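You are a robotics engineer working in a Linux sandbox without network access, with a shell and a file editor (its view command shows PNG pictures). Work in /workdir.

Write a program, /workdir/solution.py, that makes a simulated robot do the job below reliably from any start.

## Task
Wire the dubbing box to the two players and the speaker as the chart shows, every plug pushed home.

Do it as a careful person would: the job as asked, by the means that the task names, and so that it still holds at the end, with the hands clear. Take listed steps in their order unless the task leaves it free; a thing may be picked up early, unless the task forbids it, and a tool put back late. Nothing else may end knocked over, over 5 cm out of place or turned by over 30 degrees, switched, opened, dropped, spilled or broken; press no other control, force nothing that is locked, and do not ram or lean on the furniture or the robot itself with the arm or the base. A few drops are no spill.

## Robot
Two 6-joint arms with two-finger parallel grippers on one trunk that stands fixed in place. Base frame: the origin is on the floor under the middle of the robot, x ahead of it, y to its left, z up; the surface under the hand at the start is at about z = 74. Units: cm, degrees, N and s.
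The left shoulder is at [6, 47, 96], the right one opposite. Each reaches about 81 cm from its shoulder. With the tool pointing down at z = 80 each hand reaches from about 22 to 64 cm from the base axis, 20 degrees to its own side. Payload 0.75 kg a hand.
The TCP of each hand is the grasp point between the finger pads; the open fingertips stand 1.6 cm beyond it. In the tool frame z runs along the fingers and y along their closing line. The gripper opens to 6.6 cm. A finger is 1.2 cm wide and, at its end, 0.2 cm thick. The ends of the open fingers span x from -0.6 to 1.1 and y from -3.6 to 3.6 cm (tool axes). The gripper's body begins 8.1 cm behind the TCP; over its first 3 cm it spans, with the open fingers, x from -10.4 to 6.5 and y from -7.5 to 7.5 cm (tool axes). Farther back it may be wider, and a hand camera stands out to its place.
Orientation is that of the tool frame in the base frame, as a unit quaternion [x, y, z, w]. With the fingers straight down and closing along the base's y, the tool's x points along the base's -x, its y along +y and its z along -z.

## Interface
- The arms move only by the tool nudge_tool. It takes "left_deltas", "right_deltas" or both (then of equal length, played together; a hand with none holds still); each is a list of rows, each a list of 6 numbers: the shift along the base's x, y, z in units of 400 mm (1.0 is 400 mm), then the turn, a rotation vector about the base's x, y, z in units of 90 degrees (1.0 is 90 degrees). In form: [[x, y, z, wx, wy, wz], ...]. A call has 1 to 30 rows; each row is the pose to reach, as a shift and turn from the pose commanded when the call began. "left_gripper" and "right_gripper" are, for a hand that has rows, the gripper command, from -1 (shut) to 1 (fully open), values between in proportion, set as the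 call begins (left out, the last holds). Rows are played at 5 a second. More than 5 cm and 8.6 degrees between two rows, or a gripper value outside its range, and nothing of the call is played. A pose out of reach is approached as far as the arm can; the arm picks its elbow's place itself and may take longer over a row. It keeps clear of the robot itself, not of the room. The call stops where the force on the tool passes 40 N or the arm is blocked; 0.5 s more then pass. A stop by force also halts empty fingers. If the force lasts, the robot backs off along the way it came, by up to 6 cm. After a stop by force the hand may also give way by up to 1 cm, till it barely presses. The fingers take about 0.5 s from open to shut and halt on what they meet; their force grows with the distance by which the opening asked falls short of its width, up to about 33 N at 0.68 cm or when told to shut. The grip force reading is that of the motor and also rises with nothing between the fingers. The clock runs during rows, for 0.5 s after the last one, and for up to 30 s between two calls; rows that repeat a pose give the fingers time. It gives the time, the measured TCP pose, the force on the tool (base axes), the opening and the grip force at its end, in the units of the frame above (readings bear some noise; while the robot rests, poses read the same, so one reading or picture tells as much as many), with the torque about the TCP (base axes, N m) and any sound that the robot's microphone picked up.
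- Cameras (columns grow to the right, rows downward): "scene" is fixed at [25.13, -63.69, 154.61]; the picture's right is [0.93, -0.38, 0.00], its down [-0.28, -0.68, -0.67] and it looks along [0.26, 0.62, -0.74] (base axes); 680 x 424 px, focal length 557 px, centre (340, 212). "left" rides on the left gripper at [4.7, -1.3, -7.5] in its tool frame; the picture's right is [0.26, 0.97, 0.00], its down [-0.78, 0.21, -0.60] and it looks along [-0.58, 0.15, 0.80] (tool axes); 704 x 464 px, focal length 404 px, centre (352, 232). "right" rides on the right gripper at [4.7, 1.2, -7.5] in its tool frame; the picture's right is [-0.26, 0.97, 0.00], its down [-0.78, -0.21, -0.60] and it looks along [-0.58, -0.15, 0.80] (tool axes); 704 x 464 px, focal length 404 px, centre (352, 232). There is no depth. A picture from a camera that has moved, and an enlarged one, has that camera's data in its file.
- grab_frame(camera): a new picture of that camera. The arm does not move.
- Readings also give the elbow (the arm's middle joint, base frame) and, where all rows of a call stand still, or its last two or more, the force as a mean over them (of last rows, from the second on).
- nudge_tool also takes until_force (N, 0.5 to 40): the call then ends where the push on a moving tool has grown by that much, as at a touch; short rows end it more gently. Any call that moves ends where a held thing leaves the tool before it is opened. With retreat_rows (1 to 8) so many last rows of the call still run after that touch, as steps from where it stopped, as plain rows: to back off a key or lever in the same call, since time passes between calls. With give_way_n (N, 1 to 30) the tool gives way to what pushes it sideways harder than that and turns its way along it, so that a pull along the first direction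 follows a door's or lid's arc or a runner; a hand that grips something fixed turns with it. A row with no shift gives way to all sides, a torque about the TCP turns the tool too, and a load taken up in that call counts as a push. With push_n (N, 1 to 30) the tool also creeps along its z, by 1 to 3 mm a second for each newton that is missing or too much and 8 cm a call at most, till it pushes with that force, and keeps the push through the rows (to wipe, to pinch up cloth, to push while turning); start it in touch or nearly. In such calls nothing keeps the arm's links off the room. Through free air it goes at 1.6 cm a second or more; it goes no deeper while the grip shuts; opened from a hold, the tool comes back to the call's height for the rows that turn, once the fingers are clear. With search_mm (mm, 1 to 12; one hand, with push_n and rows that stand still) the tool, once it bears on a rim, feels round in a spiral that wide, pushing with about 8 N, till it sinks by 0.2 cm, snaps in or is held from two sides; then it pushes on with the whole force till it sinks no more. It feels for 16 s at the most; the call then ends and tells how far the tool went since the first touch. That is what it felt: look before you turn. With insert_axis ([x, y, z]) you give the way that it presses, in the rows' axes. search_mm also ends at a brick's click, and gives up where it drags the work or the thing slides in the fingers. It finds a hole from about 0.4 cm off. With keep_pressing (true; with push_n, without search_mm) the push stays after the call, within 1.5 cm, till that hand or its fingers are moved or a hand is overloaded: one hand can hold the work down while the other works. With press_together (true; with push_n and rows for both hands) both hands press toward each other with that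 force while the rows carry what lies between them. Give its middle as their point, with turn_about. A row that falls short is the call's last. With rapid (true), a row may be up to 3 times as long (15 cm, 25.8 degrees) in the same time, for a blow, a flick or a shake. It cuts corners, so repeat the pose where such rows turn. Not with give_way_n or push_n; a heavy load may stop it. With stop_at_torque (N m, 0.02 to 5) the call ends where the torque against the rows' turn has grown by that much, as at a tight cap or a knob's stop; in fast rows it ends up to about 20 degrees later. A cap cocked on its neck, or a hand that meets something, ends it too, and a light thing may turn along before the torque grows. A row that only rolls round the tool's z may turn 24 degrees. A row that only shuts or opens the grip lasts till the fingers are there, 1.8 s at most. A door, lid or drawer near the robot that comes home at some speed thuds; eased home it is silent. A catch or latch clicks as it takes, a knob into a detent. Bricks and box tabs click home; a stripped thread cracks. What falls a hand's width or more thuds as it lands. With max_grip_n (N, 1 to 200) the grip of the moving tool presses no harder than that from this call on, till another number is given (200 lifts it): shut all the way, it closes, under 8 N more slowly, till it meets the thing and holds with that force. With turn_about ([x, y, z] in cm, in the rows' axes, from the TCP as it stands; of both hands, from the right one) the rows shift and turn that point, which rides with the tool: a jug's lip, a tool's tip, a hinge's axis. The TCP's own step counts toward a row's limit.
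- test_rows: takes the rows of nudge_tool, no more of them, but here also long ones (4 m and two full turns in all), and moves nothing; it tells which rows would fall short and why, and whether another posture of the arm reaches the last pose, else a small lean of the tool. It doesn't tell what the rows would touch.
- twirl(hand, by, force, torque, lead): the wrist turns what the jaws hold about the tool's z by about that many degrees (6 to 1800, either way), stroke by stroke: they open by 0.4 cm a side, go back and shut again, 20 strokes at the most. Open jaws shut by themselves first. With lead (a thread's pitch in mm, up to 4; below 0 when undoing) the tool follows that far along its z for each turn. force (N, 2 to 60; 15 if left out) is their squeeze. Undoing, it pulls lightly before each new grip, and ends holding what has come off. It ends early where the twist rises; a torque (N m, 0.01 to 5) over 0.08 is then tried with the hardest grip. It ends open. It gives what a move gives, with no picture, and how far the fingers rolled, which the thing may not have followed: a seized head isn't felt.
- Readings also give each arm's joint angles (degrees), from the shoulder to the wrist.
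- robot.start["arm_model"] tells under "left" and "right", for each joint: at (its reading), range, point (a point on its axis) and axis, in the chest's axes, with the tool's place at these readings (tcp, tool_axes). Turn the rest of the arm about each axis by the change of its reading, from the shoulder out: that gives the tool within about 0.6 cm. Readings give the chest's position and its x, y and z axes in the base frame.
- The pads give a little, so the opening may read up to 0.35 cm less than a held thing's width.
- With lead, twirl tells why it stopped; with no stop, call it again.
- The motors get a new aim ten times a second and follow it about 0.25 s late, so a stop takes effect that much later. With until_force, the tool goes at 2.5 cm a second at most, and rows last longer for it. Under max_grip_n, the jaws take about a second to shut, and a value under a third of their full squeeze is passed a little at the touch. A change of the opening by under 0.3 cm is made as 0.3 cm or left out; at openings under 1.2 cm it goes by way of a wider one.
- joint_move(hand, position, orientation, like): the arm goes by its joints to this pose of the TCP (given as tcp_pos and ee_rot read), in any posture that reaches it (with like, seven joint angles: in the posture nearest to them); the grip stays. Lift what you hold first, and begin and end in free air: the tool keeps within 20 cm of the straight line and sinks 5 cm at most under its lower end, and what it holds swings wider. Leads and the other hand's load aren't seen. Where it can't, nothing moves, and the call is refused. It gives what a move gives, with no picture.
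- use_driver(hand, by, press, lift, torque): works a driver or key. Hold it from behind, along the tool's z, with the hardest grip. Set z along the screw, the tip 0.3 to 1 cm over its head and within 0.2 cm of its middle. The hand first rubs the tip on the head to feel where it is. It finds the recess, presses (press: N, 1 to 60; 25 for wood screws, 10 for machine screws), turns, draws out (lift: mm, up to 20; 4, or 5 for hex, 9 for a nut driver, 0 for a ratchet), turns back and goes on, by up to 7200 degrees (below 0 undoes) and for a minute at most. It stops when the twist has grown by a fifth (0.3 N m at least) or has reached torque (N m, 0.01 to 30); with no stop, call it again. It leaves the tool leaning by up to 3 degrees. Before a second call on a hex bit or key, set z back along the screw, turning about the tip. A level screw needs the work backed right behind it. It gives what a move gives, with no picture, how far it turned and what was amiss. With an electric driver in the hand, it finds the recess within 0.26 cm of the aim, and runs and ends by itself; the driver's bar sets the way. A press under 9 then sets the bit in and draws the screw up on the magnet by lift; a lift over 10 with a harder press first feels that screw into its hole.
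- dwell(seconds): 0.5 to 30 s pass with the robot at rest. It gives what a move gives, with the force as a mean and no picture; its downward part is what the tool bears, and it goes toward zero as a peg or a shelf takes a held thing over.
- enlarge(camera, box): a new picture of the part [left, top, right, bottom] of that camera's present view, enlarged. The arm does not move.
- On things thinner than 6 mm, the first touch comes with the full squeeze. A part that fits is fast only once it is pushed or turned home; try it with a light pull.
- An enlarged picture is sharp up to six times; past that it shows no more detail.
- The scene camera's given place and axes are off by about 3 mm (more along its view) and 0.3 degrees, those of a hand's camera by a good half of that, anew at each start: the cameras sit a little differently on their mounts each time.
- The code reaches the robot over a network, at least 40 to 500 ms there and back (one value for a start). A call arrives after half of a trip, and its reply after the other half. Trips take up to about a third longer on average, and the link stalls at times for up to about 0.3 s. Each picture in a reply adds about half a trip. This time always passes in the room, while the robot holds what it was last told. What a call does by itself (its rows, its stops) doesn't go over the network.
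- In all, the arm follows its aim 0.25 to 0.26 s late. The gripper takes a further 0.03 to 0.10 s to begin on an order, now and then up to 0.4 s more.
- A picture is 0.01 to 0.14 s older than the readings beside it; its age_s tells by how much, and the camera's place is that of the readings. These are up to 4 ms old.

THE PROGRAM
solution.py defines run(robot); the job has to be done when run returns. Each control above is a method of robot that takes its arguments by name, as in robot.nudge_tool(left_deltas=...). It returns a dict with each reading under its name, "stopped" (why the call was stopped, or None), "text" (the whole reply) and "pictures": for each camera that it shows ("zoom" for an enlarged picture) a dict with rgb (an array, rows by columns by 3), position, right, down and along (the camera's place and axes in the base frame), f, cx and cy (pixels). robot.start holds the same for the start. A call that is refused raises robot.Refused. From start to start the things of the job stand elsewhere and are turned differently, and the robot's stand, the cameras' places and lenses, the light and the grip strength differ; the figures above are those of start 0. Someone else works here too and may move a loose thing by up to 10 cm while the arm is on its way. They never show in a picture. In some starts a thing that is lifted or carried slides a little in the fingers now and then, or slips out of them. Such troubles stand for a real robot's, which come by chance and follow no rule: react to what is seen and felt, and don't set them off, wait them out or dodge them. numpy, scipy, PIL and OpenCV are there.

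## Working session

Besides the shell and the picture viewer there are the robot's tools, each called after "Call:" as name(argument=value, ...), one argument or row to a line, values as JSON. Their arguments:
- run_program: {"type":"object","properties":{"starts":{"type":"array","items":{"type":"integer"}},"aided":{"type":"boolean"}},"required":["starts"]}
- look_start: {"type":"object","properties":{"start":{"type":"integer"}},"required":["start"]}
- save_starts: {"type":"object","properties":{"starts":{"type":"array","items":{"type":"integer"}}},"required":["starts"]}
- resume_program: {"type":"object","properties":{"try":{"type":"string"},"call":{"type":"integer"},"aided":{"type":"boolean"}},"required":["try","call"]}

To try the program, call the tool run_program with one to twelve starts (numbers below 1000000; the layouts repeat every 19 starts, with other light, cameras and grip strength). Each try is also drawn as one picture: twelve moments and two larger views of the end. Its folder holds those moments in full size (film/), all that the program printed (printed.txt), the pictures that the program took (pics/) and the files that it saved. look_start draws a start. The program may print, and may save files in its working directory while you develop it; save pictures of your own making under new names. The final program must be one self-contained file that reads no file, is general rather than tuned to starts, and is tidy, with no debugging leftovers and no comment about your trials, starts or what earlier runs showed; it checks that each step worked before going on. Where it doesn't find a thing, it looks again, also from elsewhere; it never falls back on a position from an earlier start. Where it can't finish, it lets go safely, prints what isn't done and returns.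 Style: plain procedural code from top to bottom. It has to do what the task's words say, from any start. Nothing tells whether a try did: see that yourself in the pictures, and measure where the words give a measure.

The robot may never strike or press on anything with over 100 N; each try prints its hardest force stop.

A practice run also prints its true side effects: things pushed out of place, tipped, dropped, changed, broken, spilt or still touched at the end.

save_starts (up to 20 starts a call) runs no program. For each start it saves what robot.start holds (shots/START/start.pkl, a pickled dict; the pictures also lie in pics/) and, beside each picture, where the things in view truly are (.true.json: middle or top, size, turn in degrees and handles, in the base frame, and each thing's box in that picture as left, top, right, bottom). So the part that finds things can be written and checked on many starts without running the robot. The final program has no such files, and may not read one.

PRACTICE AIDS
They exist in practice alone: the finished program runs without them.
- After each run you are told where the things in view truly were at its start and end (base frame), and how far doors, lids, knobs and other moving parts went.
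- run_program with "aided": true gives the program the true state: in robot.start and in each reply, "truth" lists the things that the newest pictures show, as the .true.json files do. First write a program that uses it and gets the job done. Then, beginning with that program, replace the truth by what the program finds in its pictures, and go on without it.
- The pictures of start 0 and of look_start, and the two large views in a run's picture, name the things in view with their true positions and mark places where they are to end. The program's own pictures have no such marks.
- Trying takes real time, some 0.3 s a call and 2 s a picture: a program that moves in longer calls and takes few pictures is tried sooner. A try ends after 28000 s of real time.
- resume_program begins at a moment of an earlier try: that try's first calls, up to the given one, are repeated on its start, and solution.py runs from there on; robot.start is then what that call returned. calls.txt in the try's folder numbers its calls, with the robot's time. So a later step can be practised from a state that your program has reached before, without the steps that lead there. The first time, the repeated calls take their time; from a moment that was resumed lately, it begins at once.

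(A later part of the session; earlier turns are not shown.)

```bash
cd /workdir && cat src/p6_plugging.py src/p7_job.py
```

```text
# ---------------------------------------------------------------- plugging in

PIN_LENGTH = PIN_TIP - BODY_FRONT
BODY_PUSH, SLEEVE_PUSH = 20.0, 36.0     # the hardest push (N) with the fingers on a plug's body, and behind it

# Where the pin is aimed in one attempt after another: outward and up from the hole (cm). A pin that misses slides down.
AIMS = [(0.02, 0.07), (0.03, 0.13), (0.0, 0.04), (0.09, 0.17), (-0.07, 0.1), (0.02, -0.07), (0.02, 0.25)]


def sits_well(held):
    """Whether a plug sits deep enough in the fingers, and stands out of them far enough, to be pushed in."""
    offset = GRIP_POINT - held["middle"]
    along = offset @ held["axis"]
    return -1.6 < along < 0.45 and (offset - along * held["axis"])[2] > -0.6 and 0.15 < lean_of(held) < 0.85


def pin_offset(arm, socket):
    """Where the held plug's tip is from the socket's mouth: into the panel, to the left, up."""
    p, axes = tool_pose(arm)
    return (p + axes @ (arm["held"]["middle"] + PIN_TIP * arm["held"]["axis"]) - socket["place"]) @ socket["axes"]


def pin_pose(arm, socket, offset):
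    into = socket["axes"][:, 0]
    return holding_pose(arm["held"], socket["place"] + socket["axes"] @ offset - PIN_TIP * into, into, socket["roll"])


def line_up(arm, socket, aim):
    """Bring the pin before the hole in short steps, all one way, so that no joint has to turn back at the end.

    The arm's trim makes up for what such approaches have missed by."""
    for _ in range(5):
        for depth in (-1.2, -0.95, -0.7, -0.48, -0.28):
            if not move(arm, pin_pose(arm, socket, [depth, *(aim + arm["trim"])])):
                return False
            D("    hover", pin_offset(arm, socket))  #DBG
        miss = pin_offset(arm, socket)[1:] - aim
        D("    trim", arm["trim"], miss)  #DBG
        if abs(miss[0]) < 0.13 and -0.07 < miss[1] < 0.13:
            break
        arm["trim"] = np.clip(arm["trim"] - 0.4 * np.clip(miss, -0.2, 0.2), -0.15, 0.15)
    return True


def enter(arm, socket, aim):
    """Start the pin into its hole with a light push. False if it bears on the panel."""
    reached = pin_offset(arm, socket)[0]
    for depth, force in ((0.15, 0), (0.45, 1), (0.65, 3), (0.7, 6), (0.7, 6)):
        before, load = reached, lead_for(arm, GRIP_POINT, force * socket["axes"][:, 0])
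        going = move(arm, pin_pose(arm, socket, [min(depth, before + 0.45), *((aim + 0.6 * arm["trim"]) * (force < 3))]), step=0.25, load=load)
        reached, *aside = pin_offset(arm, socket)
        D("    enter", force, pin_offset(arm, socket), arm["force"] @ socket["axes"])  #DBG
        if not going or reached > 0.55 or (force and np.linalg.norm(aside) > 0.3) or (force > 3 and reached < before + 0.15):
            break
    return reached > 0.38


def push(arm, into, force, hardest, farthest):
    """Push the plug in the fingers harder step by step, steering against drift. True when it is heard to snap home."""
    start, gone, steer = tool_pose(arm)[0], 0.0, np.zeros(3)
    axes0 = tool_pose(arm)[1]  #DBG
    for _ in range(24):
        last = "snap" in arm["heard"]
        going = shift_tool(arm, 0.12 * into, load=lead_for(arm, GRIP_POINT, force * into + steer))
        moved = tool_pose(arm)[0] - start
        D("    push", force, moved @ about(2, bearing(into)), arm["force"] @ about(2, bearing(into)), arm["opening"], steer[1:], np.degrees(turn_vector(tool_pose(arm)[1] @ axes0.T)).round())  #DBG
        force += 3 * ("snap" not in arm["heard"] and moved @ into - gone < 0.22)
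        gone = moved @ into
        steer = np.clip(steer - 8 * (moved - gone * into), -0.2 * force, 0.2 * force)
        if last or not going or force > hardest or gone > farthest or arm["opening"] < 0.3:
            break
    ease_off(arm)
    return "snap" in arm["heard"]


def note_slide(cell, k, beyond):
    """A unit slides along under a hard push. Correct its place by how far the plug went beyond home, and aside."""
    shift = [max(beyond[0], 0), beyond[1] * (abs(beyond[1]) > 0.5), 0]
    shift_unit(cell, SOCKET_UNIT[k], socket_axes(cell, k) @ shift)


def plug_in(cell, arm, k):
    """Carry the held plug to a socket, push it in and let go of it. False if it is still in the fingers, or lost."""
    lost_sight, panel = False, None
    arm["heard"].discard("snap")
    for attempt, aim in enumerate(np.array(AIMS) * [arm["side"], 1]):
        cost, roll = plugging(cell, arm, arm["held"], k)
        if cost == np.inf:
            cost, roll = plugging(cell, arm, arm["held"], k, 0.5)
        if cost == np.inf or not sits_well(arm["held"]):
            D("  can't plug", cost, sits_well(arm["held"]))  #DBG
            return False
        socket = {"place": cell["sockets"][k], "axes": socket_axes(cell, k), "roll": roll}
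        into = socket["axes"][:, 0]
        p, axes = pin_pose(arm, socket, about(0, roll) @ [-1.5 - 0.8 * lost_sight, 0.55 * arm["side"] * (-1) ** (attempt // 2 + 1), -0.6])
        if attempt == 0 and not carry(cell, arm, p - 2 * into + 2 * UP, axes):
            return False
        if not (arm["opening"] > 0.9 and move(arm, (p, axes)) and measure_held(arm) and sits_well(arm["held"])):
            return False
        view = look_enlarged(arm, socket["place"], 3.0)
        place, seen = measure_collar(view, socket["place"], bearing(into), SOCKET_SHADE[k], 0.8 + 0.8 * lost_sight)
        D("  collar", SOCKET_NAME[k], (place - cell["sockets"][k]) @ socket["axes"], seen, "roll", np.degrees(roll), "cost", cost, np.degrees(joints(arm)).round())  #DBG
        lost_sight = seen < 0.33
        if lost_sight:
            if shift_tool(arm, 2.5 * UP - 3 * into):
                locate_unit(cell, look(arm), SOCKET_UNIT[k])
            continue
        if np.linalg.norm((place - socket["place"])[:2]) > 0.9 and attempt < 4:
            shift_unit(cell, SOCKET_UNIT[k], place - socket["place"])
            continue
        ray = unit(place - view["at"])
        socket["place"] = place + ray * (0.15 if panel is None else (panel - place @ into) / (ray @ into))
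        if not line_up(arm, socket, aim):
            continue
        if enter(arm, socket, aim):
            cell["plugged"][k] = push(arm, into, 5.0, BODY_PUSH, PIN_LENGTH + 0.6 - pin_offset(arm, socket)[0])
            note_slide(cell, k, pin_offset(arm, socket) - [PIN_LENGTH + 0.3, 0, 0])
            D("  HOME", arm["hand"], arm["held"]["colour"], k, attempt, cell["plugged"][k], pin_offset(arm, socket))  #DBG
            let_go(arm)
            return True
        ease_off(arm)
        offset = pin_offset(arm, socket)
        panel = socket["place"] @ into + np.clip(offset[0] - 0.03, -0.2, 0.2)
        move(arm, pin_pose(arm, socket, offset * [0, 1, 1] - [1, 0, 0]), step=0.5)
    return False


def look_at_socket(cell, k):
    """A picture of a socket from above, by the arm that has the better view of it."""
    heading = cell["units"][SOCKET_UNIT[k], 2]
    options = [(vantage(cell, arm, seated_middle(cell, k), 16, heading, np.radians(15), 5.5), arm)
               for arm in cell["arms"].values()]
    (cost, p, axes), arm = min(options, key=lambda option: option[0][0] + 1.5 * option[1]["parked"])
    return look(arm) if cost < np.inf and travel(cell, arm, p, axes, 5.5) else None


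def inspect(cell, k, colour):
    """Look at a socket and note if it is empty, or if its plug is plainly not home. Returns the plug, if it shows."""
    view = look_at_socket(cell, k)
    if view is None:
        return None
    empty = locate_unit(cell, view, SOCKET_UNIT[k])
    plug = find_standing(cell, view, k, colour)
    if plug["match"] < 0.75 and k not in empty and colour != "white":
        plug = max(plug, find_standing(cell, view, k, colour, (1.1, -1.1, 1.8, -1.8)), key=lambda fit: fit["match"])
    D("  inspect", SOCKET_NAME[k], cell["plugged"][k], "empty", np.array(empty), "gap", plug["gap"], "match", plug["match"], "rim", plug["rim"], (plug["middle"] - seated_middle(cell, k)) @ socket_axes(cell, k), plug["axis"] @ socket_axes(cell, k))  #DBG
    if plug["match"] > 0.6:
        if min(plug["match"], plug["rim"]) > 0.85 and plug["gap"] > 0.25:
            cell["plugged"][k] = False
        moved = plug["middle"] + (BODY_FRONT + plug["gap"]) * plug["axis"] - cell["sockets"][k]
        if min(plug["match"], plug["rim"]) > 0.8 and np.linalg.norm(moved[:2]) > 0.7:
            shift_unit(cell, SOCKET_UNIT[k], moved)
        return plug
    if k in empty:
        del cell["plugged"][k]
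    return None


def push_by_sleeve(cell, k, plug):
    """Push a standing plug in, with the fingers round its sleeve and against its body. True if they got to push."""
    around = dict(cell, plugged=[other for other in cell["plugged"] if other != k])
    options = []
    for arm, lean in product(cell["arms"].values(), PLUGGING_LEANS):
        held = ideal_hold(lean, False, -2.6)
        held["middle"] -= [0, 0, 0.45]
        cost, roll = plugging(around, arm, held, k)
        options.append((cost + 3 * abs(lean - PLUGGING_LEANS[0]) + arm["parked"], arm, held, roll))
    cost, arm, held, roll = min(options, key=lambda option: option[0])
    p, axes = holding_pose(held, plug["middle"], unit(plug["axis"] * [1, 1, 0]), roll)
    if cost == np.inf or not travel(around, arm, p - 2.8 * axes[:, 2], axes, 3.0):
        return False
    plug = find_standing(cell, look(arm), k, plug["colour"])
    D("  above", plug["gap"], plug["match"], plug["rim"], np.degrees(roll), cost)  #DBG
    if min(plug["match"], plug["rim"]) < 0.5:
        return False
    into = unit(plug["axis"] * [1, 1, 0])
    p, axes = holding_pose(held, plug["middle"], plug["axis"], roll)
    arm["heard"].discard("snap")
    taken = close_on(arm, p, axes) and 0.3 < arm["opening"] < 1.0
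    D("  sleeve", arm["hand"][0], (tool_pose(arm)[0] - p) @ axes, arm["opening"], plug["gap"])  #DBG
    if taken:
        before = tool_pose(arm)[0]
        cell["plugged"][k] = push(arm, into, 9.0, SLEEVE_PUSH, plug["gap"] + 2.0)
        note_slide(cell, k, (tool_pose(arm)[0] - before - (plug["gap"] + 0.7) * into) @ socket_axes(cell, k))
    D("  pressed", cell["plugged"][k], arm["opening"])  #DBG
    let_go(arm)
    return taken


def press_home(cell, k, colour):
    """See to it that the plug in a socket is home: heard to snap, or pushed hard and seen to lie against its collar."""
    pushed = False
    for _ in range(4):
        plug = inspect(cell, k, colour)
        if plug and pushed and abs(plug["gap"]) < 0.07 and min(plug["match"], plug["rim"]) > 0.8:
            cell["plugged"][k] = True
        if plug is None or cell["plugged"][k]:
            return
        pushed = push_by_sleeve(cell, k, plug)
        if cell["plugged"][k]:
            return


# ---------------------------------------------------------------- the job

# The wiring chart: each lead's two sockets. The leads are listed in the order in which they are laid.
CHART = {"red": ("tape RIGHT", "port 1"), "yellow": ("video VIDEO", "port 6"), "white": ("tape LEFT", "port 2"),
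         "blue": ("video LEFT", "port 5"), "orange": ("video RIGHT", "port 4"), "green": ("speaker INPUT", "port 3")}

# Poses of the left hand from which it surveys the units (x, y, z, heading, lean, roll); the right hand's are mirrored.
SURVEY = [(28, 38, 97, 0, 10, 0), (28, 25, 100, -40, 0, 0), (30, 20, 92, -45, 25, 0),
          (31, 2, 92, -15, 20, -30), (30, 10, 95, 35, 10, 0), (30, 22, 90, 0, 25, 15)]

# Nothing new is begun after so many seconds, or once an arm has so often run into something unforeseen.
TIME_LIMIT, BUMP_LIMIT = 3000, 8


def must_stop(cell):
    return any(arm["clock"] > TIME_LIMIT or arm["bumps"] >= BUMP_LIMIT for arm in cell["arms"].values())


def survey(cell):
    """Look at the units from several sides with both hands; find the sockets and the arms' errors."""
    arms = cell["arms"].values()
    for arm in arms:
        arm["parked"] = move(arm, parking_pose(arm), step=3.5, opening=FULL_OPENING)
    for change in ((0, 0, 0, 0, 0, 0), (3, 5, 1, 8, 4, 0), (-2, -4, 3, -5, -6, 0)):
        for arm in arms:
            for pose in np.add(SURVEY, change) * [1, arm["side"], 1, arm["side"], 1, arm["side"]]:
                move(arm, (pose[:3], tool_frame(*np.radians(pose[3:]))), step=3.5)
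                view = look(arm)
                cell["views"].append(dict(view, collars=find_collars(view)))
            arm["parked"] = move(arm, parking_pose(arm), step=3.5)
            arm["cast"] = white_balance(cell["views"][-len(SURVEY):])
        found = calibrate(cell) and np.bincount(SOCKET_UNIT, cell["sightings"]).min() >= 2
        if "fit" in cell: D("survey", found, "table", cell["table"], cell["sightings"], (cell["units"] * [1, 1, 57.3]).ravel(), cell["fit"][1].mean())  #DBG
        if found:
            return True
    return False


def look_over_table(cell):
    """Note where the plugs of all leads lie."""
    for view in sweep(cell, [np.array([middle_line(cell), y, cell["table"]]) for y in (26, -26)]):
        for colour, spots in cell["last seen"].items():
            for plug in find_lying(cell, view, colour):
                if plug["sureness"] > 0.82 and all(np.linalg.norm((plug["middle"] - spot)[:2]) > 1.6 for spot in spots):
                    spots.append(plug["middle"])
        if all(len(spots) >= 2 for spots in cell["last seen"].values()):
            break
    D("overview", {colour: len(spots) for colour, spots in cell["last seen"].items()})  #DBG


def confirm(cell, plan, sockets):
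    """Look closely at the chosen plug with the hand that is to take it, and plan anew. None if it is not there."""
    for only in (False, True):
        if plan["cost"] == np.inf:
            break
        arm = plan["arm"]
        plug = look_closely(cell, arm, plan["plug"], plan["grasp"][1])
        plan = plug and plan_move(cell, [plug], sockets, [arm["hand"]] if only else HANDS)
        if plan is None or plan["arm"] is arm:
            break
    return plan


def carry_out(cell, plan):
    """Take a plug and plug it in, or lay it down where it can be taken better."""
    arm, plug, k = plan["arm"], plan["plug"], plan["socket"]
    if pick_up(cell, arm, plug, *plan["grasp"]) and plan["direct"] and plug_in(cell, arm, k):
        if not cell["plugged"][k]:
            press_home(cell, k, plug["colour"])
    elif not arm["held"]:
        cell["tried"].append(plug["middle"])
    else:
        cell["slips"] += plan["direct"]
        if not lay_down(cell, arm, plan):
            D(" LOST")  #DBG
            cell["slips"] += not plan["direct"]
        cell["last seen"][plug["colour"]].append(tool_pose(arm)[0])
        let_go(arm)


def wire_lead(cell, colour, heading):
    """Plug in the ends of one lead that are still loose; heading is the side from which they are looked for."""
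    mirages, hauls, tugs = [], 0, 0
    cell.update(tried=[], slips=0, snags=0)
    for _ in range(14):
        SAVE(cell)  #DBG
        if cell["slips"] + cell["snags"] > tugs:    # a tug on the cord may have moved its plugged end, or that unit
            tugs = cell["slips"] + cell["snags"]
            for k in set(cell["wiring"][colour]) & set(cell["plugged"]):
                press_home(cell, k, colour)
        sockets = [k for k in cell["wiring"][colour] if k not in cell["plugged"]]
        if not sockets or must_stop(cell):
            return
        plugs = find_plugs(cell, colour, len(sockets), mirages, heading)
        if not plugs:
            hauls += 1
            if hauls > 4 or not haul_in(cell, colour, mirages):
                return
            mirages.clear()
            continue
        first = plan_move(cell, plugs, sockets)
        if first is None:
            return
        cell["last seen"][colour] = [plug["middle"] for plug in sorted(plugs, key=lambda plug: plug is first["plug"])]
        plan = confirm(cell, first, sockets)
        if plan: D(" PLAN", colour, plan["arm"]["hand"], "direct" if plan["direct"] else "for " + plan["plugger"]["hand"], SOCKET_NAME[plan["socket"]], np.degrees(plan["grasp"]), plan["cost"])  #DBG
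        if plan is None:
            mirages.append(first["plug"])
        elif plan["cost"] == np.inf or tries(cell, plan["plug"]["middle"]) % 3 == 2:
            cell["tried"].append(plan["plug"]["middle"])
            if not tow(cell, plan["plug"]) and tries(cell, plan["plug"]["middle"]) % 2 == 0:
                haul_in(cell, colour)
        else:
            carry_out(cell, plan)


def left_to_do(cell):
    return ["%s lead in %s" % (colour, SOCKET_NAME[k]) for colour, sockets in cell["wiring"].items() for k in sockets
            if not cell["plugged"].get(k)]


def run(robot):
    # "plugged" tells, for each socket that holds a plug, whether the plug is home.
    cell = {"arms": {hand: new_arm(robot, hand) for hand in HANDS}, "table": TABLE_HEIGHT, "views": [], "plugged": {},
            "wiring": {colour: [SOCKET_NAME.index(name) for name in names] for colour, names in CHART.items()},
            "last seen": {colour: [] for colour in CHART}}
    if not survey(cell):
        print("Not done: the sockets were not found, so nothing is wired.")
        return
    look_over_table(cell)
    for colour in ("red", "yellow", "white"):
        wire_lead(cell, colour, 0.0)
    unweave(cell, "green", ["blue", "orange"])
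    arms = cell["arms"].values()
    colour_of = {k: colour for colour, sockets in cell["wiring"].items() for k in sockets}
    for heading in np.radians([0, 45, -45] * 2):
        for colour in CHART:
            if not any("pop" in arm["heard"] for arm in arms):      # a plug that pops out is seen to first
                wire_lead(cell, colour, heading)
        D("ROUND", left_to_do(cell))  #DBG
        for arm in arms:
            arm["heard"].clear()
        for k in sorted(cell["plugged"]):
            press_home(cell, k, colour_of[k])
        if must_stop(cell) or not left_to_do(cell) and not any("pop" in arm["heard"] for arm in arms):
            break
    for arm in arms:
        if not arm["parked"] and not park(cell, arm):
            shift_tool(arm, 12 * UP)
    D("END", left_to_do(cell), "cpu", time.process_time())  #DBG
    print("Not done: " + ", ".join(left_to_do(cell)) if left_to_do(cell) else "All twelve plugs are home.")
```

```bash
cd /workdir && cat src/p1_arm.py; cat dev/t35.py dev/e17.py; cat build.py
```

```text
"""Wires the dubbing box to the two players and the speaker.

The hand cameras first survey the sockets, which also shows each arm's joint and camera errors. Then, lead by
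lead, each plug is found, picked up, measured in the fingers, lined up with its socket and pushed in till it snaps.
Plugs that lie badly are towed or laid down anew. At the end every socket is looked at once more.
"""
from itertools import product

import cv2
import numpy as np
from scipy import ndimage
from scipy.optimize import least_squares
from scipy.signal import find_peaks
from scipy.spatial.transform import Rotation

HANDS = ("left", "right")
SIDE = {"left": 1, "right": -1}
UP = np.array([0.0, 0.0, 1.0])

# The arm: lengths in cm, joint limits in the angles that forward() takes.
UPPER_ARM, FOREARM, HAND_LENGTH = 30.58, 30.0, 19.97
JOINT_LOW = np.radians([-120, -80, 29, -125, 14, -168])
JOINT_HIGH = np.radians([120, 79, 155, 125, 117, 168])
FULL_OPENING = 6.6
STIFFNESS = 100 * np.degrees([1.5, 4.0, 4.6, 0.72, 1.7, 0.4])    # N cm for each radian


# ---------------------------------------------------------------- geometry

def unit(v):
    v = np.asarray(v, float)
    return v / np.linalg.norm(v, axis=-1, keepdims=True)


def turn_matrix(vector):
    return Rotation.from_rotvec(vector).as_matrix()


def turn_vector(matrix):
    return Rotation.from_matrix(matrix).as_rotvec()


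def about(axis, angle):
    """Rotation matrices about the x (0), y (1) or z (2) axis."""
    angle = np.asarray(angle, float)
    i, j = (axis + 1) % 3, (axis + 2) % 3
    m = np.zeros(angle.shape + (3, 3))
    m[..., axis, axis] = 1
    m[..., i, i] = m[..., j, j] = np.cos(angle)
    m[..., j, i] = np.sin(angle)
    m[..., i, j] = -np.sin(angle)
    return m


def wrap(angle):
    return (angle + np.pi) % (2 * np.pi) - np.pi


def level(heading):
    return np.stack([np.cos(heading), np.sin(heading), np.zeros_like(heading)], -1)


def bearing(direction):
    return np.arctan2(direction[1], direction[0])


def tool_frame(heading, lean, roll=0.0):
    """Tool axes over a level line: the fingers lean forward along it and are rolled about it."""
    return about(2, heading) @ about(0, roll) @ about(1, np.pi - lean)


def forward(arm, q):
    """TCP and tool axes for joint angles (any number of postures at once)."""
    upper = about(2, q[..., 0]) @ about(1, q[..., 1])
    fore = upper @ about(1, q[..., 2])
    tool = fore @ about(2, q[..., 3]) @ about(1, q[..., 4]) @ about(2, q[..., 5])
    reach = UPPER_ARM * upper[..., 2] + FOREARM * fore[..., 2] + HAND_LENGTH * tool[..., 2]
    return arm["shoulder"] + reach, tool


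def inverse(arm, p, axes, near=None):
    """Joint angles for a tool pose; out of reach, those of the stretched arm."""
    wrist = p - HAND_LENGTH * axes[:, 2] - arm["shoulder"]
    out = np.hypot(wrist[0], wrist[1])
    span = np.clip(np.hypot(out, wrist[2]), 1.0, UPPER_ARM + FOREARM - 1e-6)
    swing = np.arctan2(wrist[1], wrist[0])
    lift = np.arctan2(out, wrist[2]) - np.arccos((UPPER_ARM**2 + span**2 - FOREARM**2) / (2 * UPPER_ARM * span))
    bend = np.arccos((span**2 - UPPER_ARM**2 - FOREARM**2) / (2 * UPPER_ARM * FOREARM))
    m = (about(2, swing) @ about(1, lift + bend)).T @ axes
    q = np.array([swing, lift, bend, np.arctan2(m[1, 2], m[0, 2]),
                  np.arccos(np.clip(m[2, 2], -1, 1)), np.arctan2(m[2, 1], -m[2, 0])])
    if near is not None:
        flipped = np.r_[q[:3], wrap(q[3] + np.pi), -q[4], wrap(q[5] + np.pi)]
        if np.abs(flipped - near).sum() < np.abs(q - near).sum():
            return flipped
    return q


def jacobian(arm, q, point=(0, 0, 0)):
    """Shift (cm) and turn of a point of the tool for each radian of each joint."""
    p, axes = forward(arm, q + 1e-5 * np.vstack([np.zeros(6), np.eye(6)]))
    p = p + axes @ np.asarray(point, float)
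    return np.hstack([p[1:] - p[0], turn_vector(axes[1:] @ axes[0].T)]).T / 1e-5


# ---------------------------------------------------------------- arms and cameras

def camera_axes(picture):
    axes = np.stack([picture["right"], picture["down"], picture["along"]], 1)
    return Rotation.from_matrix(axes).as_matrix()


def new_arm(robot, hand):
    """All that is known about one arm. Its joint and camera errors are measured later."""
    model, picture = robot.start["arm_model"][hand], robot.start["pictures"][hand]
    chest = np.array(robot.start["chest position"])
    tool = Rotation.from_matrix(np.array(model["tool_axes"]).T).as_matrix()
    arm = {"robot": robot, "hand": hand, "side": SIDE[hand], "shoulder": chest + model["point"][1],
           "eye": tool.T @ (picture["position"] - chest - model["tcp"]),
           "eye_axes": tool.T @ camera_axes(picture), "error": np.zeros(12),
           "f": picture["f"], "size": np.array(picture["rgb"].shape[1::-1]),
           "load": np.zeros(6), "held": None, "parked": False, "heard": set(), "bumps": 0, "trim": np.zeros(2)}
    take_readings(arm, robot.start)
    arm["aim"] = arm["read"]
    return arm


def take_readings(arm, reply):
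    hand = arm["hand"]
    read = np.array(reply[hand + "_joint angles"])[[0, 1, 3, 4, 5, 6]]
    rough = np.radians(read * [-arm["side"], 1, 1, -arm["side"], 1, -arm["side"]])
    axes = Rotation.from_quat(reply[hand + "_ee_rot"]).as_matrix()
    arm["read"] = inverse(arm, np.array(reply[hand + "_tcp_pos"]), axes, rough)
    arm["force"] = np.array(reply.get(hand + "_mean force", reply[hand + "_force"]))
    arm["torque"] = np.array(reply[hand + "_torque"])
    arm["opening"] = reply[hand + "_opening"]
    arm["stopped"], arm["clock"] = reply["stopped"], reply["clock"]
    arm["heard"] |= {sound for sound in ("snap", "pop") if sound in reply["text"]}
    arm["told"] = reply["text"]  #DBG


def joints(arm):
    return arm["read"] + arm["error"][:6]


def tool_pose(arm):
    return forward(arm, joints(arm))


def eye_pose(arm, read, error):
    """Where the hand's camera truly is at these joint readings."""
    p, axes = forward(arm, read + error[:6])
    return p + axes @ (arm["eye"] + error[6:9]), axes @ turn_matrix(error[9:]) @ arm["eye_axes"]


def place_view(view):
    arm = view["arm"]
    view["at"], view["axes"] = eye_pose(arm, view["read"], arm["error"])
    view["tool"] = forward(arm, view["read"] + arm["error"][:6])
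    return view


def make_view(arm, picture):
    axes = camera_axes(picture) @ arm["eye_axes"].T
    read = inverse(arm, picture["position"] - axes @ arm["eye"], axes, arm["read"])
    return place_view({"arm": arm, "read": read, "rgb": picture["rgb"], "f": picture["f"], "opening": arm["opening"],
                       "centre": np.array([picture["cx"], picture["cy"]]) - 0.5})


def look(arm):
    return make_view(arm, arm["robot"].grab_frame(camera=arm["hand"])["pictures"][arm["hand"]])


def look_enlarged(arm, spot, times):
    """An enlarged picture of what lies round a spot."""
    at, axes = eye_pose(arm, arm["read"], arm["error"])
    half = arm["size"] / (2 * times)
    pixel = project({"at": at, "axes": axes, "f": arm["f"], "centre": arm["size"] / 2}, spot)
    pixel = np.clip(pixel, half, arm["size"] - half)
    box = [int(round(edge)) for edge in np.r_[pixel - half, pixel + half]]
    return make_view(arm, arm["robot"].enlarge(camera=arm["hand"], box=box)["pictures"]["zoom"])


def project(view, points):
    local = (np.asarray(points) - view["at"]) @ view["axes"]
    return view["centre"] + view["f"] * local[..., :2] / np.maximum(local[..., 2:], 0.05)


def sample(image, pixels):
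    """The image's values at fractional pixels; zero outside it."""
    flat = np.clip(pixels, -9, 9999).reshape(pixels.shape[0], -1, 2).astype(np.float32)
    return cv2.remap(image, flat, None, cv2.INTER_LINEAR).reshape(pixels.shape[:-1] + image.shape[2:])


# ---------------------------------------------------------------- moving

def play(arm, q):
    """By how much friction holds each joint back; it grows with the arm's reach."""
    out = np.linalg.norm((forward(arm, q)[0] - arm["shoulder"])[:2])
    return np.radians([0.26, 0.35 + 0.0092 * out, 0.15 + 0.004 * out, 0.08, 0.06, 0.2])


def gone_limp(arm, lag):
    """Whether the motors pull far less than they would at this lag: an overloaded arm may drop its aim without notice."""
    torques = -np.r_[arm["force"], 100 * arm["torque"]] @ jacobian(arm, arm["read"])
    strain = STIFFNESS @ lag**2
    return strain > 25 and torques @ lag < 0.35 * strain


def drive(arm, aims, opening=None, touching=False, **options):
    """Send the motors' aim through these joint angles, and keep track of how far the joints trail it."""
    hand, before = arm["hand"], arm["read"]
    p, axes = forward(arm, np.vstack([arm["aim"], aims]))
    rows = np.hstack([(p[1:] - p[0]) / 40, turn_vector(axes[1:] @ axes[0].T) / (np.pi / 2)])
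    options[hand + "_deltas"] = rows.round(7).tolist()
    if opening is not None:
        options[hand + "_gripper"] = float(np.clip(2 * opening / FULL_OPENING - 1, -1, 1))
    try:
        take_readings(arm, arm["robot"].nudge_tool(**options))
        arm["bumps"] += bool(arm["stopped"]) and not arm["load"].any() and "until_force" not in options
    except arm["robot"].Refused:
        D("   !! REFUSED", traceback.format_exc()[-80:])  #DBG
        arm["stopped"] = "refused"
    moved, lag = arm["read"] - before, aims[-1] - arm["read"]
    notes = [l for l in arm["told"].split("\n") if not l.startswith(("left", "right", "chest", "clock", "stops so"))]  #DBG
    if notes: D("   !!", hand, notes, tool_pose(arm)[0])  #DBG
    if arm["load"].any() and gone_limp(arm, lag):
        D("   !! limp", np.degrees(lag), arm["force"], arm["stopped"])  #DBG
        arm["stopped"] = "limp"
    if arm["stopped"]:
        lag = arm["load"] = np.zeros(6)
    elif not touching:
        sliding, slack = np.clip(moved / np.radians(0.15), -1, 1) ** 3, play(arm, arm["read"])
        expected = sliding * slack + (1 - np.abs(sliding)) * np.clip(lag, -slack, slack)
        trust = 0.6 - 0.25 * np.abs(sliding) + np.abs(moved).max() / np.radians(40)
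        lag += np.minimum(trust, 1) * (expected - lag)
    arm["aim"] = arm["read"] + lag
    return not arm["stopped"]


def grip(arm, opening, **options):
    return drive(arm, [arm["aim"]] * 2, opening, touching=True, **options)


def in_rows(arm, first, last):
    """The aims that lead from one to another in steps no longer than a row may be."""
    p, axes = forward(arm, np.array([first, last]))
    length = max(np.linalg.norm(p[1] - p[0]) / 4.7, np.linalg.norm(turn_vector(axes[1] @ axes[0].T)) / 0.14)
    return list(np.linspace(first, last, int(length) + 2)[1:])


def follow(arm, postures, load=None, **options):
    """Move through true postures, the first being the present one, leading each joint by its friction.

    load is the further lead that makes the tool press on something; it changes evenly along the way."""
    lead = np.clip((arm["aim"] - arm["load"] - arm["read"]) / play(arm, postures[0]), -1, 1)
    loads = np.linspace(arm["load"], np.zeros(6) if load is None else load, len(postures))
    aims = [arm["aim"]]
    for before, q, pressing in zip(postures, postures[1:], loads[1:]):
        lead = np.clip(lead + (q - before) / np.radians(0.025), -1, 1)
        if len(aims) == 1:
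            aims += in_rows(arm, aims[0], arm["read"] + lead * play(arm, before) + loads[0])
        aims += in_rows(arm, aims[-1], q - arm["error"][:6] + lead * play(arm, q) + pressing)
    aims, arm["load"] = aims[1:] + aims[-1:], loads[-1]
    return all(drive(arm, aims[first:first + 30], touching=load is not None or first + 30 < len(aims), **options)
               for first in range(0, len(aims), 30))


def move(arm, *poses, step=2.0, **options):
    """Move the tool along straight lines through the poses."""
    postures = [joints(arm)]
    p, axes = tool_pose(arm)
    for goal, goal_axes in poses:
        shift, turn = goal - p, turn_vector(goal_axes @ axes.T)
        count = int(max(np.linalg.norm(shift) / step, np.linalg.norm(turn) / np.radians(6))) + 1
        for part in np.arange(1, count + 1) / count:
            postures.append(inverse(arm, p + part * shift, turn_matrix(part * turn) @ axes, postures[-1]))
        p, axes = goal, goal_axes
    return follow(arm, postures, **options)


def shift_tool(arm, shift, **options):
    p, axes = tool_pose(arm)
    return move(arm, (p + shift, axes), **options)


def lead_for(arm, point, force):
    """How far the motors' aim must lead the joints for a point of the tool to press with this force."""
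    return force @ jacobian(arm, joints(arm), point)[:3] / STIFFNESS


def ease_off(arm):
    """Take the push off. After a hard push a small step comes first, which shows whether the arm still holds its aim."""
    if np.linalg.norm(arm["force"]) > 30:
        drive(arm, [0.92 * arm["aim"] + 0.08 * arm["read"]], touching=True)
    arm["load"] = np.zeros(6)
    drive(arm, in_rows(arm, arm["aim"], arm["read"]) + [arm["read"]], touching=True)
from fl import *
cell=fcell('045_start267'); cell['plugged']={k:True for k in (2,3,4,8,9)}
v=fview(cell,363)
for plug in loose_plugs(cell,v,'white'): print(plug['middle'],plug['axis'],plug['sureness'],cords_near(cell,plug))
v=fview(cell,370,'left',1.2); arm=v['arm']; arm['held']=dict(ideal_hold(np.radians(25)),colour='white')
p,axes=tool_pose(arm); print(p,slack(cell,'white',p+5*UP))
across, points = unit(np.cross(UP, axes @ arm["held"]["axis"])), hand_points(PICK_OPENING)
for pitch, swing, lift in product(np.radians([70, 50]), np.radians([0, 30, -30, 60, -60]), (5, 10)):
    pose = p + lift * UP, about(2, swing) @ turn_matrix(pitch * across) @ axes
    print(np.degrees([pitch,swing]),lift,round(awkwardness(cell, arm, *pose, points, 1.0),2),np.degrees(inverse(arm,*pose)).round())
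for n in (116,943):
    v=fview(cell,n,opening=5.5); pl=find_standing(cell,v,3,'red'); print(n,pl['gap'],pl['match'],pl['rim'])

def run(robot):
    path, colour = {256: ("040_start256/cell_survey.pkl", "blue"), 224: ("027_start224/cell_347.pkl", "blue"), 2606: ("037_start2606/cell_340.pkl", "white")}[START()]
    cell = LOAD(robot, path)
    for arm in cell["arms"].values():
        arm.setdefault("trim", np.zeros(2)); arm.setdefault("bumps", 0)
    if START() == 256:
        cell["plugged"] = {k: True for k in (1, 2, 3, 4, 7, 8, 9)}
        cell["last seen"]["blue"] = [np.array([33., -33, 74.6])]
        cell["arms"]["left"]["parked"] = True
        for arm in cell["arms"].values(): arm["aim"] = arm["read"]
    wire_lead(cell, colour, 0.0)
    for k in cell["wiring"][colour]:
        inspect(cell, k, colour)
    D("END", cell["plugged"])
import sys,glob,re
# python3 build.py [main-file|final]
parts=sorted(glob.glob('/workdir/src/p*.py')); txt=''.join(open(p).read() for p in parts)
arg=sys.argv[1] if len(sys.argv)>1 else None
dbg=open('/workdir/src/dbg.py').read()
open('/workdir/dev/sol.py','w').write(txt+dbg)
if arg=='final':
    open('/workdir/solution.py','w').write(''.join(l for l in txt.splitlines(True) if '#DBG' not in l).rstrip()+'\n')
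elif arg=='dev': open('/workdir/solution.py','w').write(txt+dbg+'\nrun=logged(run)\n')
elif arg: open('/workdir/solution.py','w').write(txt+dbg+open(arg).read()+'\nrun=logged(run)\n')
```

```bash
cd /workdir && ls runs | tail -60 | tr '\n' ' '; echo; grep -h "inspect" runs/039_*/printed.txt | head -20
```

```text
034_start2415 034_start2434 034_start2453 035_start2472 035_start2491 035_start2510 035_start2529 035_start2548 035_start2567 036_start190 036_start194 036_start195 036_start196 036_start199 036_start201 037_start2586 037_start2587 037_start2605 037_start2606 037_start2624 037_start2643 039_start240 039_start241 039_start242 039_start243 039_start244 039_start245 039_start246 039_start247 039_start248 039_start249 039_start250 039_start2586 040_start251 040_start252 040_start253 040_start254 040_start255 040_start256 040_start257 040_start258 040_start259 040_start260 040_start261 040_start262 042_start256 043_start256 044_start256 045_start263 045_start264 045_start265 045_start266 045_start267 045_start268 045_start269 045_start270 045_start271 045_start272 045_start273 045_start274 
```

```bash
cd /workdir && cat src/p5_a_planning.py src/p3_room.py
```

```text
# ---------------------------------------------------------------- planning grasps

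PLUGGING_LEANS = np.radians([25, 31, 37, 20])       # between the fingers and the normal to a plug that can be pushed in
OTHER_LEANS = np.radians([12, 0, -12, -25])
PICK_OPENING = 2.3
CORD_LENGTH = {"red": 27, "yellow": 28, "white": 44, "blue": 46, "orange": 65, "green": 74}


def lean_of(held):
    return np.arctan2(held["axis"][2], -held["axis"][0])


def ideal_hold(lean, backwards=False, along=-0.3):
    """A plug's pose in the tool frame when it is taken with this lean, so far along its body."""
    axis = np.array([-np.cos(lean), 0, np.sin(lean)]) * (-1 if backwards else 1)
    return {"middle": GRIP_POINT - along * axis, "axis": axis}


def holding_pose(held, middle, axis, roll):
    """The tool pose that gives a held plug this middle and axis, with the hand rolled about the plug."""
    in_tool = unit([0, 1, 0] - held["axis"][1] * held["axis"]) * -np.sign(held["axis"][0])
    in_room = turn_matrix(roll * axis) @ unit(np.cross(UP, axis))
    axes = np.stack([axis, in_room, np.cross(axis, in_room)], 1) @ [held["axis"], in_tool, np.cross(held["axis"], in_tool)]
    return middle - axes @ held["middle"], axes


def above_table(cell, p, axes, gap):
    """The tool pose, raised if need be till the open fingertips are that far above the table."""
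    lowest = (p + hand_points(PICK_OPENING)[:8] @ axes.T)[:, 2].min()
    return p + max(cell["table"] + gap - lowest, 0) * UP, axes


def best_roll(cell, arm, held, middle, axis, rolls, price):
    """The cost and the roll of the best way to hold a plug at a pose; price is the cost of a radian's roll, squared."""
    points, best = hand_points(PICK_OPENING), (np.inf, 0.0)
    for roll in sorted(np.radians(rolls), key=abs):
        if price * roll**2 < best[0]:
            p, axes = holding_pose(held, middle, axis, roll)
            cost = price * roll**2 + 0.5 * awkwardness(cell, arm, p - 2 * axis + 2 * UP, axes)
            if cost < best[0]:
                best = min(best, (cost + awkwardness(cell, arm, p, axes, points), roll))
    return best


def picking(cell, arm, held, plug, steepest=14):
    return best_roll(cell, arm, held, plug["middle"], plug["axis"], range(-steepest, steepest + 1, 7), 40)


def plugging(cell, arm, held, k, short=0.0):
    """Cost and roll for a plug that is so far short of home. One that is held near its front only goes part of the way."""
    into, short = socket_axes(cell, k)[:, 0], short + max((GRIP_POINT - held["middle"]) @ held["axis"] + 0.35, 0)
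    return best_roll(cell, arm, held, seated_middle(cell, k) - short * into, into, range(-45, 46, 5), 3)


def tries(cell, spot):
    """How often something has been tried at a spot."""
    return sum(np.linalg.norm((spot - other)[:2]) < 2 for other in cell["tried"])


def plan_move(cell, plugs, sockets, takers=HANDS):
    """Choose the plug to take next, the arm and grasp for it, and its socket.

    Where the arm that can reach a socket can't take the plug as it lies, the plug is first laid down elsewhere."""
    arms = cell["arms"].values()
    goals = [{"cost": plugging(cell, arm, ideal_hold(lean), k)[0] + 3 * abs(lean - PLUGGING_LEANS[0]),
              "plugger": arm, "lean": lean, "socket": k} for arm, lean, k in product(arms, PLUGGING_LEANS, sockets)]
    goals = [goal for goal in goals if goal["cost"] < min(g["cost"] for g in goals if g["socket"] == goal["socket"]) + 3]
    plans = []
    for plug in plugs if goals else []:
        def far(goal):
            return 0.02 * np.linalg.norm(plug["middle"] - cell["sockets"][goal["socket"]])

        options = []
        for goal in goals:
            cost, roll = picking(cell, goal["plugger"], ideal_hold(goal["lean"]), plug)
            cost += 0.5 * goal["plugger"]["parked"] if goal["plugger"]["hand"] in takers else np.inf
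            options.append(dict(goal, cost=goal["cost"] + far(goal) + cost, arm=goal["plugger"], direct=True,
                                grasp=(goal["lean"], False, roll)))
        if min(option["cost"] for option in options) == np.inf:
            goal = min(goals, key=lambda goal: goal["cost"] + 4 * far(goal))
            for hand, lean, backwards in product(takers, np.r_[PLUGGING_LEANS, OTHER_LEANS], (False, True)):
                arm = cell["arms"][hand]
                cost, roll = picking(cell, arm, ideal_hold(lean, backwards), plug, 28)
                options.append(dict(goal, cost=cost + abs(lean - 0.4) + 2 * backwards + 3 + 9 * (arm is goal["plugger"]),
                                    arm=arm, direct=False, grasp=(lean, backwards, roll)))
        plan = dict(min(options, key=lambda option: option["cost"]), plug=plug)
        plan["cost"] += 10 * (1 - plug["sureness"]) + 8 * tries(cell, plug["middle"])
        plans.append(plan)
    return min(plans, key=lambda plan: plan["cost"], default=None)


def slack(cell, colour, spot):
    """How much of a lead's cord is left over when it runs straight from its plugged end to a spot."""
    ends = [seated_middle(cell, k) + SLEEVE_END * socket_axes(cell, k)[:, 0]
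            for k in cell["wiring"][colour] if k in cell["plugged"]]
    return min([CORD_LENGTH[colour] - np.linalg.norm(spot - end) for end in ends], default=np.inf)


def plan_laying(cell, arm, plan):
    """The tool pose that lays the held plug down at a free place, for the plugging arm to take it from there."""
    colour, origin = plan["plug"]["colour"], plan["plug"]["middle"]
    others = [spot for spots in cell["last seen"].values() for spot in spots]
    options = []
    for x, y, heading in product(middle_line(cell) + np.arange(-9, 10, 3), range(-30, 31, 4), np.radians(range(-90, 91, 30))):
        spot = np.array([x, y, cell["table"] + BODY_RADIUS])
        trailing = unit(spot - origin + 6 * plan["plug"]["axis"])
        cost = 0.02 * np.linalg.norm(spot - origin) + 0.05 * np.linalg.norm(spot - cell["sockets"][plan["socket"]])
        cost += 0.25 * max(18 - clearance(cell, spot), 0) + 0.8 * (1 - trailing @ level(heading))
        cost += 0.7 * max(8 - slack(cell, colour, spot + SLEEVE_END * level(heading)), 0)
        options.append((cost + sum(0.6 * max(8 - np.linalg.norm(spot - other), 0) for other in others), spot, heading))
    best = (np.inf, None)
    for cost, spot, heading in sorted(options, key=lambda option: option[0]):
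        if cost > best[0] - 0.3:
            break
        laying, roll = best_roll(cell, arm, arm["held"], spot, level(heading), range(-36, 37, 12), 3)
        cost += laying
        for swing, weight in ((0, 0.6), (0.6, 0.25), (-0.6, 0.25)):
            if cost < best[0]:
                taking = picking(cell, plan["plugger"], ideal_hold(plan["lean"]), {"middle": spot, "axis": level(heading + swing)})
                cost += weight * (min(taking[0], 6) if swing else taking[0])
        if cost < best[0]:
            best = (cost, holding_pose(arm["held"], spot, level(heading), roll))
            chosen = (*spot[:2], np.degrees(heading), np.degrees(roll))  #DBG
    if best[1] is not None: D("  lay at", np.array(chosen), "cost", best[0])  #DBG
    return best[1]


# ---------------------------------------------------------------- finding room to move

# The hand's outline: parts made of rectangular sections (z, least x, most x, half width) in the tool frame.
FINGERS = np.array([[1.6, -0.3, 0.8, 0.25], [0, -0.9, 1.4, 1.1], [-3, -2.1, 2.5, 2.4], [-5.3, -2.8, 3.1, 2.9]])
HAND_PARTS = [[[-7.3, -2.5, 3.2, 7.6], [-9.8, -2.5, 3.2, 7.6]],
              [[-6.6, 4.0, 5.6, 2.6], [-9.0, 4.0, 6.5, 2.6]],
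              [[-9.2, -10.4, -10.0, 2.3], [-10.7, -11.1, -6.4, 2.3], [-11.6, -11.5, 2.5, 2.5], [-13.4, -8.0, 3.0, 3.0]],
              [[-15.0, -3.8, 3.8, 3.8], [-23.0, -3.8, 3.8, 3.8]]]
PLATFORM_FRONT, PLATFORM_TOP = 17.3, 83.6           # the slab on which the arms stand
GRIP_POINT = np.array([0.25, 0.0, 1.1])             # where a plug's axis passes between the fingertips
CRUISE_HEIGHT = 8.0


def hand_points(opening):
    points = []
    for part in [FINGERS + [0, 0, 0, opening / 2]] + HAND_PARTS:
        for first, last in zip(part, part[1:]):
            for z, low, high, half in np.linspace(first, last, 4):
                for y in np.linspace(-half, half, int(half) + 2):
                    points += [(low, y, z), (high, y, z)]
                points += [((low + high) / 2, half, z), ((low + high) / 2, -half, z)]
    return np.array(points)


def outside(*gaps):
    """Distance from a block, given the distances from its faces; negative inside it."""
    gaps = np.array(np.broadcast_arrays(*gaps))
    return np.linalg.norm(np.maximum(gaps, 0), axis=0) + np.minimum(gaps.max(0), 0)


def room_from_robot(arm, points):
    out = np.linalg.norm(points[..., :2] - arm["shoulder"][:2], axis=-1)
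    above = points[..., 2] - PLATFORM_TOP
    return np.min([outside(points[..., 0] - PLATFORM_FRONT, above), outside(out - 11, above - 4),
                   outside(out - 8.5, above - 35)], 0)


def room_from_units(cell, points):
    """Distance of points from the units and from the plugs that sit in them."""
    gaps = []
    for owner, (x, y, heading) in enumerate(cell["units"]):
        into, along, up = np.moveaxis((points - [x, y, cell["table"]]) @ about(2, heading), -1, 0)
        beside = np.maximum(along - UNIT_LEFT[owner], UNIT_RIGHT[owner] - along)
        gaps.append(outside(-into, beside, up - UNIT_HEIGHT[owner]))
        for k in cell["plugged"]:
            if SOCKET_UNIT[k] == owner:
                gaps.append(outside(-into - 3.5, np.hypot(along - SOCKET_PLACE[k], up - SOCKET_HEIGHT) - 0.55))
    return np.min(gaps, 0)


def room(cell, arm, postures, points):
    """The least distance of these points of the tool from anything solid, for each posture."""
    true, read = (p[..., None, :] + points @ np.swapaxes(axes, -1, -2)
                  for p, axes in (forward(arm, postures), forward(arm, postures - arm["error"][:6])))
    return np.min([room_from_units(cell, true), room_from_robot(arm, true), room_from_robot(arm, read)], (0, -1))


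def awkwardness(cell, arm, p, axes, points=None, margin=0.4):
    """What speaks against a tool pose: a stretched arm, a straight wrist, little room. Infinite if it can't be had."""
    q = inverse(arm, p, axes)
    if np.any(q < JOINT_LOW) or np.any(q > JOINT_HIGH):
        return np.inf
    cost = np.sum(np.maximum(1 - np.minimum(q - JOINT_LOW, JOINT_HIGH - q) / np.radians([15, 5, 18, 15, 16, 15]), 0) ** 2)
    if points is None:
        return 2 * cost
    spare = room(cell, arm, q, points) - margin
    return 2 * cost + 2 * max(1 - spare / 0.8, 0) ** 2 if spare > 0 else np.inf


def place_tcp(arm, postures, places):
    """Change the postures' three big joints so that the TCP comes to these places."""
    q = np.array(postures, float)
    for _ in range(8):
        p = forward(arm, q[:, None] + 1e-4 * np.eye(4, 6, -1))[0]
        slopes = (p[:, 1:] - p[:, :1]) / 1e-4
        step = np.linalg.solve(slopes @ slopes.transpose(0, 2, 1) + 4 * np.eye(3), slopes @ (places - p[:, 0])[..., None])
        q[:, :3] += np.clip(step[..., 0], -0.3, 0.3)
        q[:, 2] = np.maximum(q[:, 2], JOINT_LOW[2] - 0.1)
    return q


def raised(arm, q, place):
    """The posture with the TCP at another place. The tool keeps its axes if the arm reaches so, else the wrist yields."""
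    upright = np.clip(q + wrap(inverse(arm, place, forward(arm, q)[1]) - q), JOINT_LOW + 0.1, JOINT_HIGH - 0.1)
    if upright[2] > JOINT_LOW[2] + 0.2:
        return place_tcp(arm, [upright], place)[0]
    swing, _, _, twist, most, spin = upright
    postures = place_tcp(arm, [[swing, 0, np.pi / 2 - bend / 3, twist, bend, spin] for bend in np.linspace(most, 0.5, 6)], place)
    return next((posture for posture in postures if posture[2] > JOINT_LOW[2] + 0.15), postures[-1])


def route(arm, stops, step):
    """Postures from stop to stop: the TCP goes straight and the wrist's joints turn evenly."""
    path = [stops[0]]
    for first, last in zip(stops, stops[1:]):
        ends = forward(arm, np.array([first, last]))[0]
        count = int(np.ceil(max(np.linalg.norm(ends[1] - ends[0]) / step, np.abs(last - first).max() / 0.125) - 0.02))
        if count:
            path += list(place_tcp(arm, np.linspace(first, last, count + 1), np.linspace(*ends, count + 1))[1:])
    return np.array(path + [stops[-1]] * (len(path) == 1))


def travel(cell, arm, p, axes, opening):
    """Bring the tool to a pose by a way that keeps clear of everything, with the other arm out of the way."""
    for other in cell["arms"].values():
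        if other is not arm and not other["parked"] and not park(cell, other):
            return False
    arm["parked"] = False
    return go_round(cell, arm, p, axes, opening)


def go_round(cell, arm, p, axes, opening, tops=None, **options):
    """Go up, across and down to a pose; tops are the least high places at which the way across begins and ends."""
    ends = np.array([joints(arm), inverse(arm, p, axes)])
    places = forward(arm, ends)[0]
    points = hand_points(max(arm["opening"], opening or 0))
    if arm["held"]:
        points = np.vstack([points, arm["held"]["middle"] + PIN_TIP * arm["held"]["axis"]])
    at_ends = np.minimum(room(cell, arm, ends, points), 2.0) - 0.2
    cruise = cell["table"] + CRUISE_HEIGHT * (np.linalg.norm((places[1] - places[0])[:2]) > 7)
    ways = []
    for lift, back in sorted(product((0, 4, 8, 13, 20), (0, 3, 7, 12)), key=lambda way: 1.3 * way[0] + way[1]):
        via = np.array(places if tops is None else tops)
        via[:, 2] = np.maximum(via[:, 2], cruise + lift)
        via[:, 0] += np.clip(middle_line(cell) - via[:, 0], -back, back)
        stops = [ends[0], raised(arm, ends[0], via[0]), raised(arm, ends[1], via[1]), ends[1]]
        path = route(arm, stops, 2.5 if arm["opening"] < 1.6 else 3.8)
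        gone = np.linalg.norm(forward(arm, path)[0][:, None] - places, axis=-1)
        wanted = np.minimum((at_ends + 0.15 * gone).min(1), 2.0)
        ways.append((np.min(room(cell, arm, path, points) - wanted), path))
        if ways[-1][0] > 0:
            break
    spare, path = max(ways, key=lambda way: way[0])
    if len(ways) > 1: D("   way", len(ways), lift, back, spare)  #DBG
    if spare < -1.5 or not follow(arm, path, opening=opening, **options):
        return False
    if np.linalg.norm(tool_pose(arm)[0] - p) > 2:
        D("   off", tool_pose(arm)[0] - p)  #DBG
        move(arm, (p, axes))
    return np.linalg.norm(tool_pose(arm)[0] - p) < 2.5


def park(cell, arm):
    arm["parked"] = go_round(cell, arm, *parking_pose(arm), None)
    return arm["parked"]


def parking_pose(arm):
    return arm["shoulder"] + [22, -7 * arm["side"], 6], tool_frame(0, 0)


def middle_line(cell):
    """The x half way between the robot's platform and the units."""
    return (PLATFORM_FRONT + cell["units"][2, 0]) / 2


def vantage(cell, arm, spot, distance, heading, lean, opening):
    """The tool pose, as near as may be to the one described, from which the spot shows between the fingers."""
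    points, sight = hand_points(opening), unit([0.6, 0, 2.0] - arm["eye"])
    changes = np.array(list(product((0, 25, -25, 50, -50, 90, -90, 135, -135, 180), (0, 12, -12, 24, -24, 36, 48),
                                    (0, 15, -15, 30, -30), (0, 3, 7))))
    costs = np.abs(changes) @ [1 / 40, 1 / 20, 1 / 15, 1 / 5]
    for k in np.argsort(costs, kind="stable"):
        axes = tool_frame(*np.radians(changes[k, :3]) + [heading, lean, 0])
        eye = spot - (distance + changes[k, 3]) * axes @ sight
        p = eye - axes @ arm["eye"]
        if (axes @ sight)[2] < -0.6 and awkwardness(cell, arm, p, axes, points, 1.0) < 3:
            line = np.linspace(spot, eye, 12)[2:]
            if min(room_from_robot(arm, line).min(), room_from_units(cell, line).min()) > 0.3:
                return costs[k], p, axes
    return np.inf, None, None
```

```bash
cd /workdir && ls runs/039_start240 | head; grep -c inspect runs/039_start240/* 2>/dev/null | head; cat src/dbg.py | head -30
```

```text
calls.txt
cell_123.pkl
cell_158.pkl
cell_192.pkl
cell_226.pkl
cell_242.pkl
cell_258.pkl
cell_268.pkl
cell_286.pkl
cell_304.pkl
runs/039_start240/calls.txt:0
runs/039_start240/cell_123.pkl:0
runs/039_start240/cell_158.pkl:0
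runs/039_start240/cell_192.pkl:0
runs/039_start240/cell_226.pkl:0
runs/039_start240/cell_242.pkl:0
runs/039_start240/cell_258.pkl:0
runs/039_start240/cell_268.pkl:0
runs/039_start240/cell_286.pkl:0
runs/039_start240/cell_304.pkl:0

import pickle, time, traceback
np.set_printoptions(precision=2, suppress=True, linewidth=220)
_S = {"n": 0, "log": [], "f": None, "truth": None, "clock": 0}
def D(*a):
    a = [round(float(x), 2) if isinstance(x, (float, np.floating)) else x for x in a]
    import re
    t = " ".join(str(x) for x in a).replace("array(", "").replace("]),", "]")
    t = t[:5] + re.sub(r"\s+", " ", t[5:]).replace("[ ", "[").replace(" ]", "]").replace(" ,", ",")
    print("[%d %.0fs]" % (_S["n"], _S["clock"]), t, file=_S["f"], flush=True)
class _Proxy:
    def __init__(s, robot): s._r = robot; s.start = robot.start; s.Refused = robot.Refused
    def __getattr__(s, name):
        def call(**kw):
            r = getattr(s._r, name)(**kw)
            _S["n"] += 1; _S["truth"] = r.get("truth"); _S["clock"] = r.get("clock", _S["clock"])
            e = {k: v for k, v in r.items() if k != "pictures"}
            e["pictures"] = {c: dict(p, rgb=cv2.imencode(".jpg", np.ascontiguousarray(p["rgb"][:, :, ::-1]), [1, 96, cv2.IMWRITE_JPEG_SAMPLING_FACTOR, cv2.IMWRITE_JPEG_SAMPLING_FACTOR_444])[1]) for c, p in r["pictures"].items()}
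            _S["log"].append((_S["n"], name, kw, e))
            return r
        return call
def KEEP(name, value): _S["log"].append((_S["n"], "keep", name, pickle.loads(pickle.dumps(value))))
def logged(fn):
    def wrapped(robot):
        _S["f"] = open("dbg.txt", "w"); _S["truth"] = robot.start.get("truth")
        try: fn(_Proxy(robot))
        except Exception:
            D(traceback.format_exc()); raise
        finally: pickle.dump((robot.start, _S["log"]), open("log.pkl", "wb"))
    return wrapped
```

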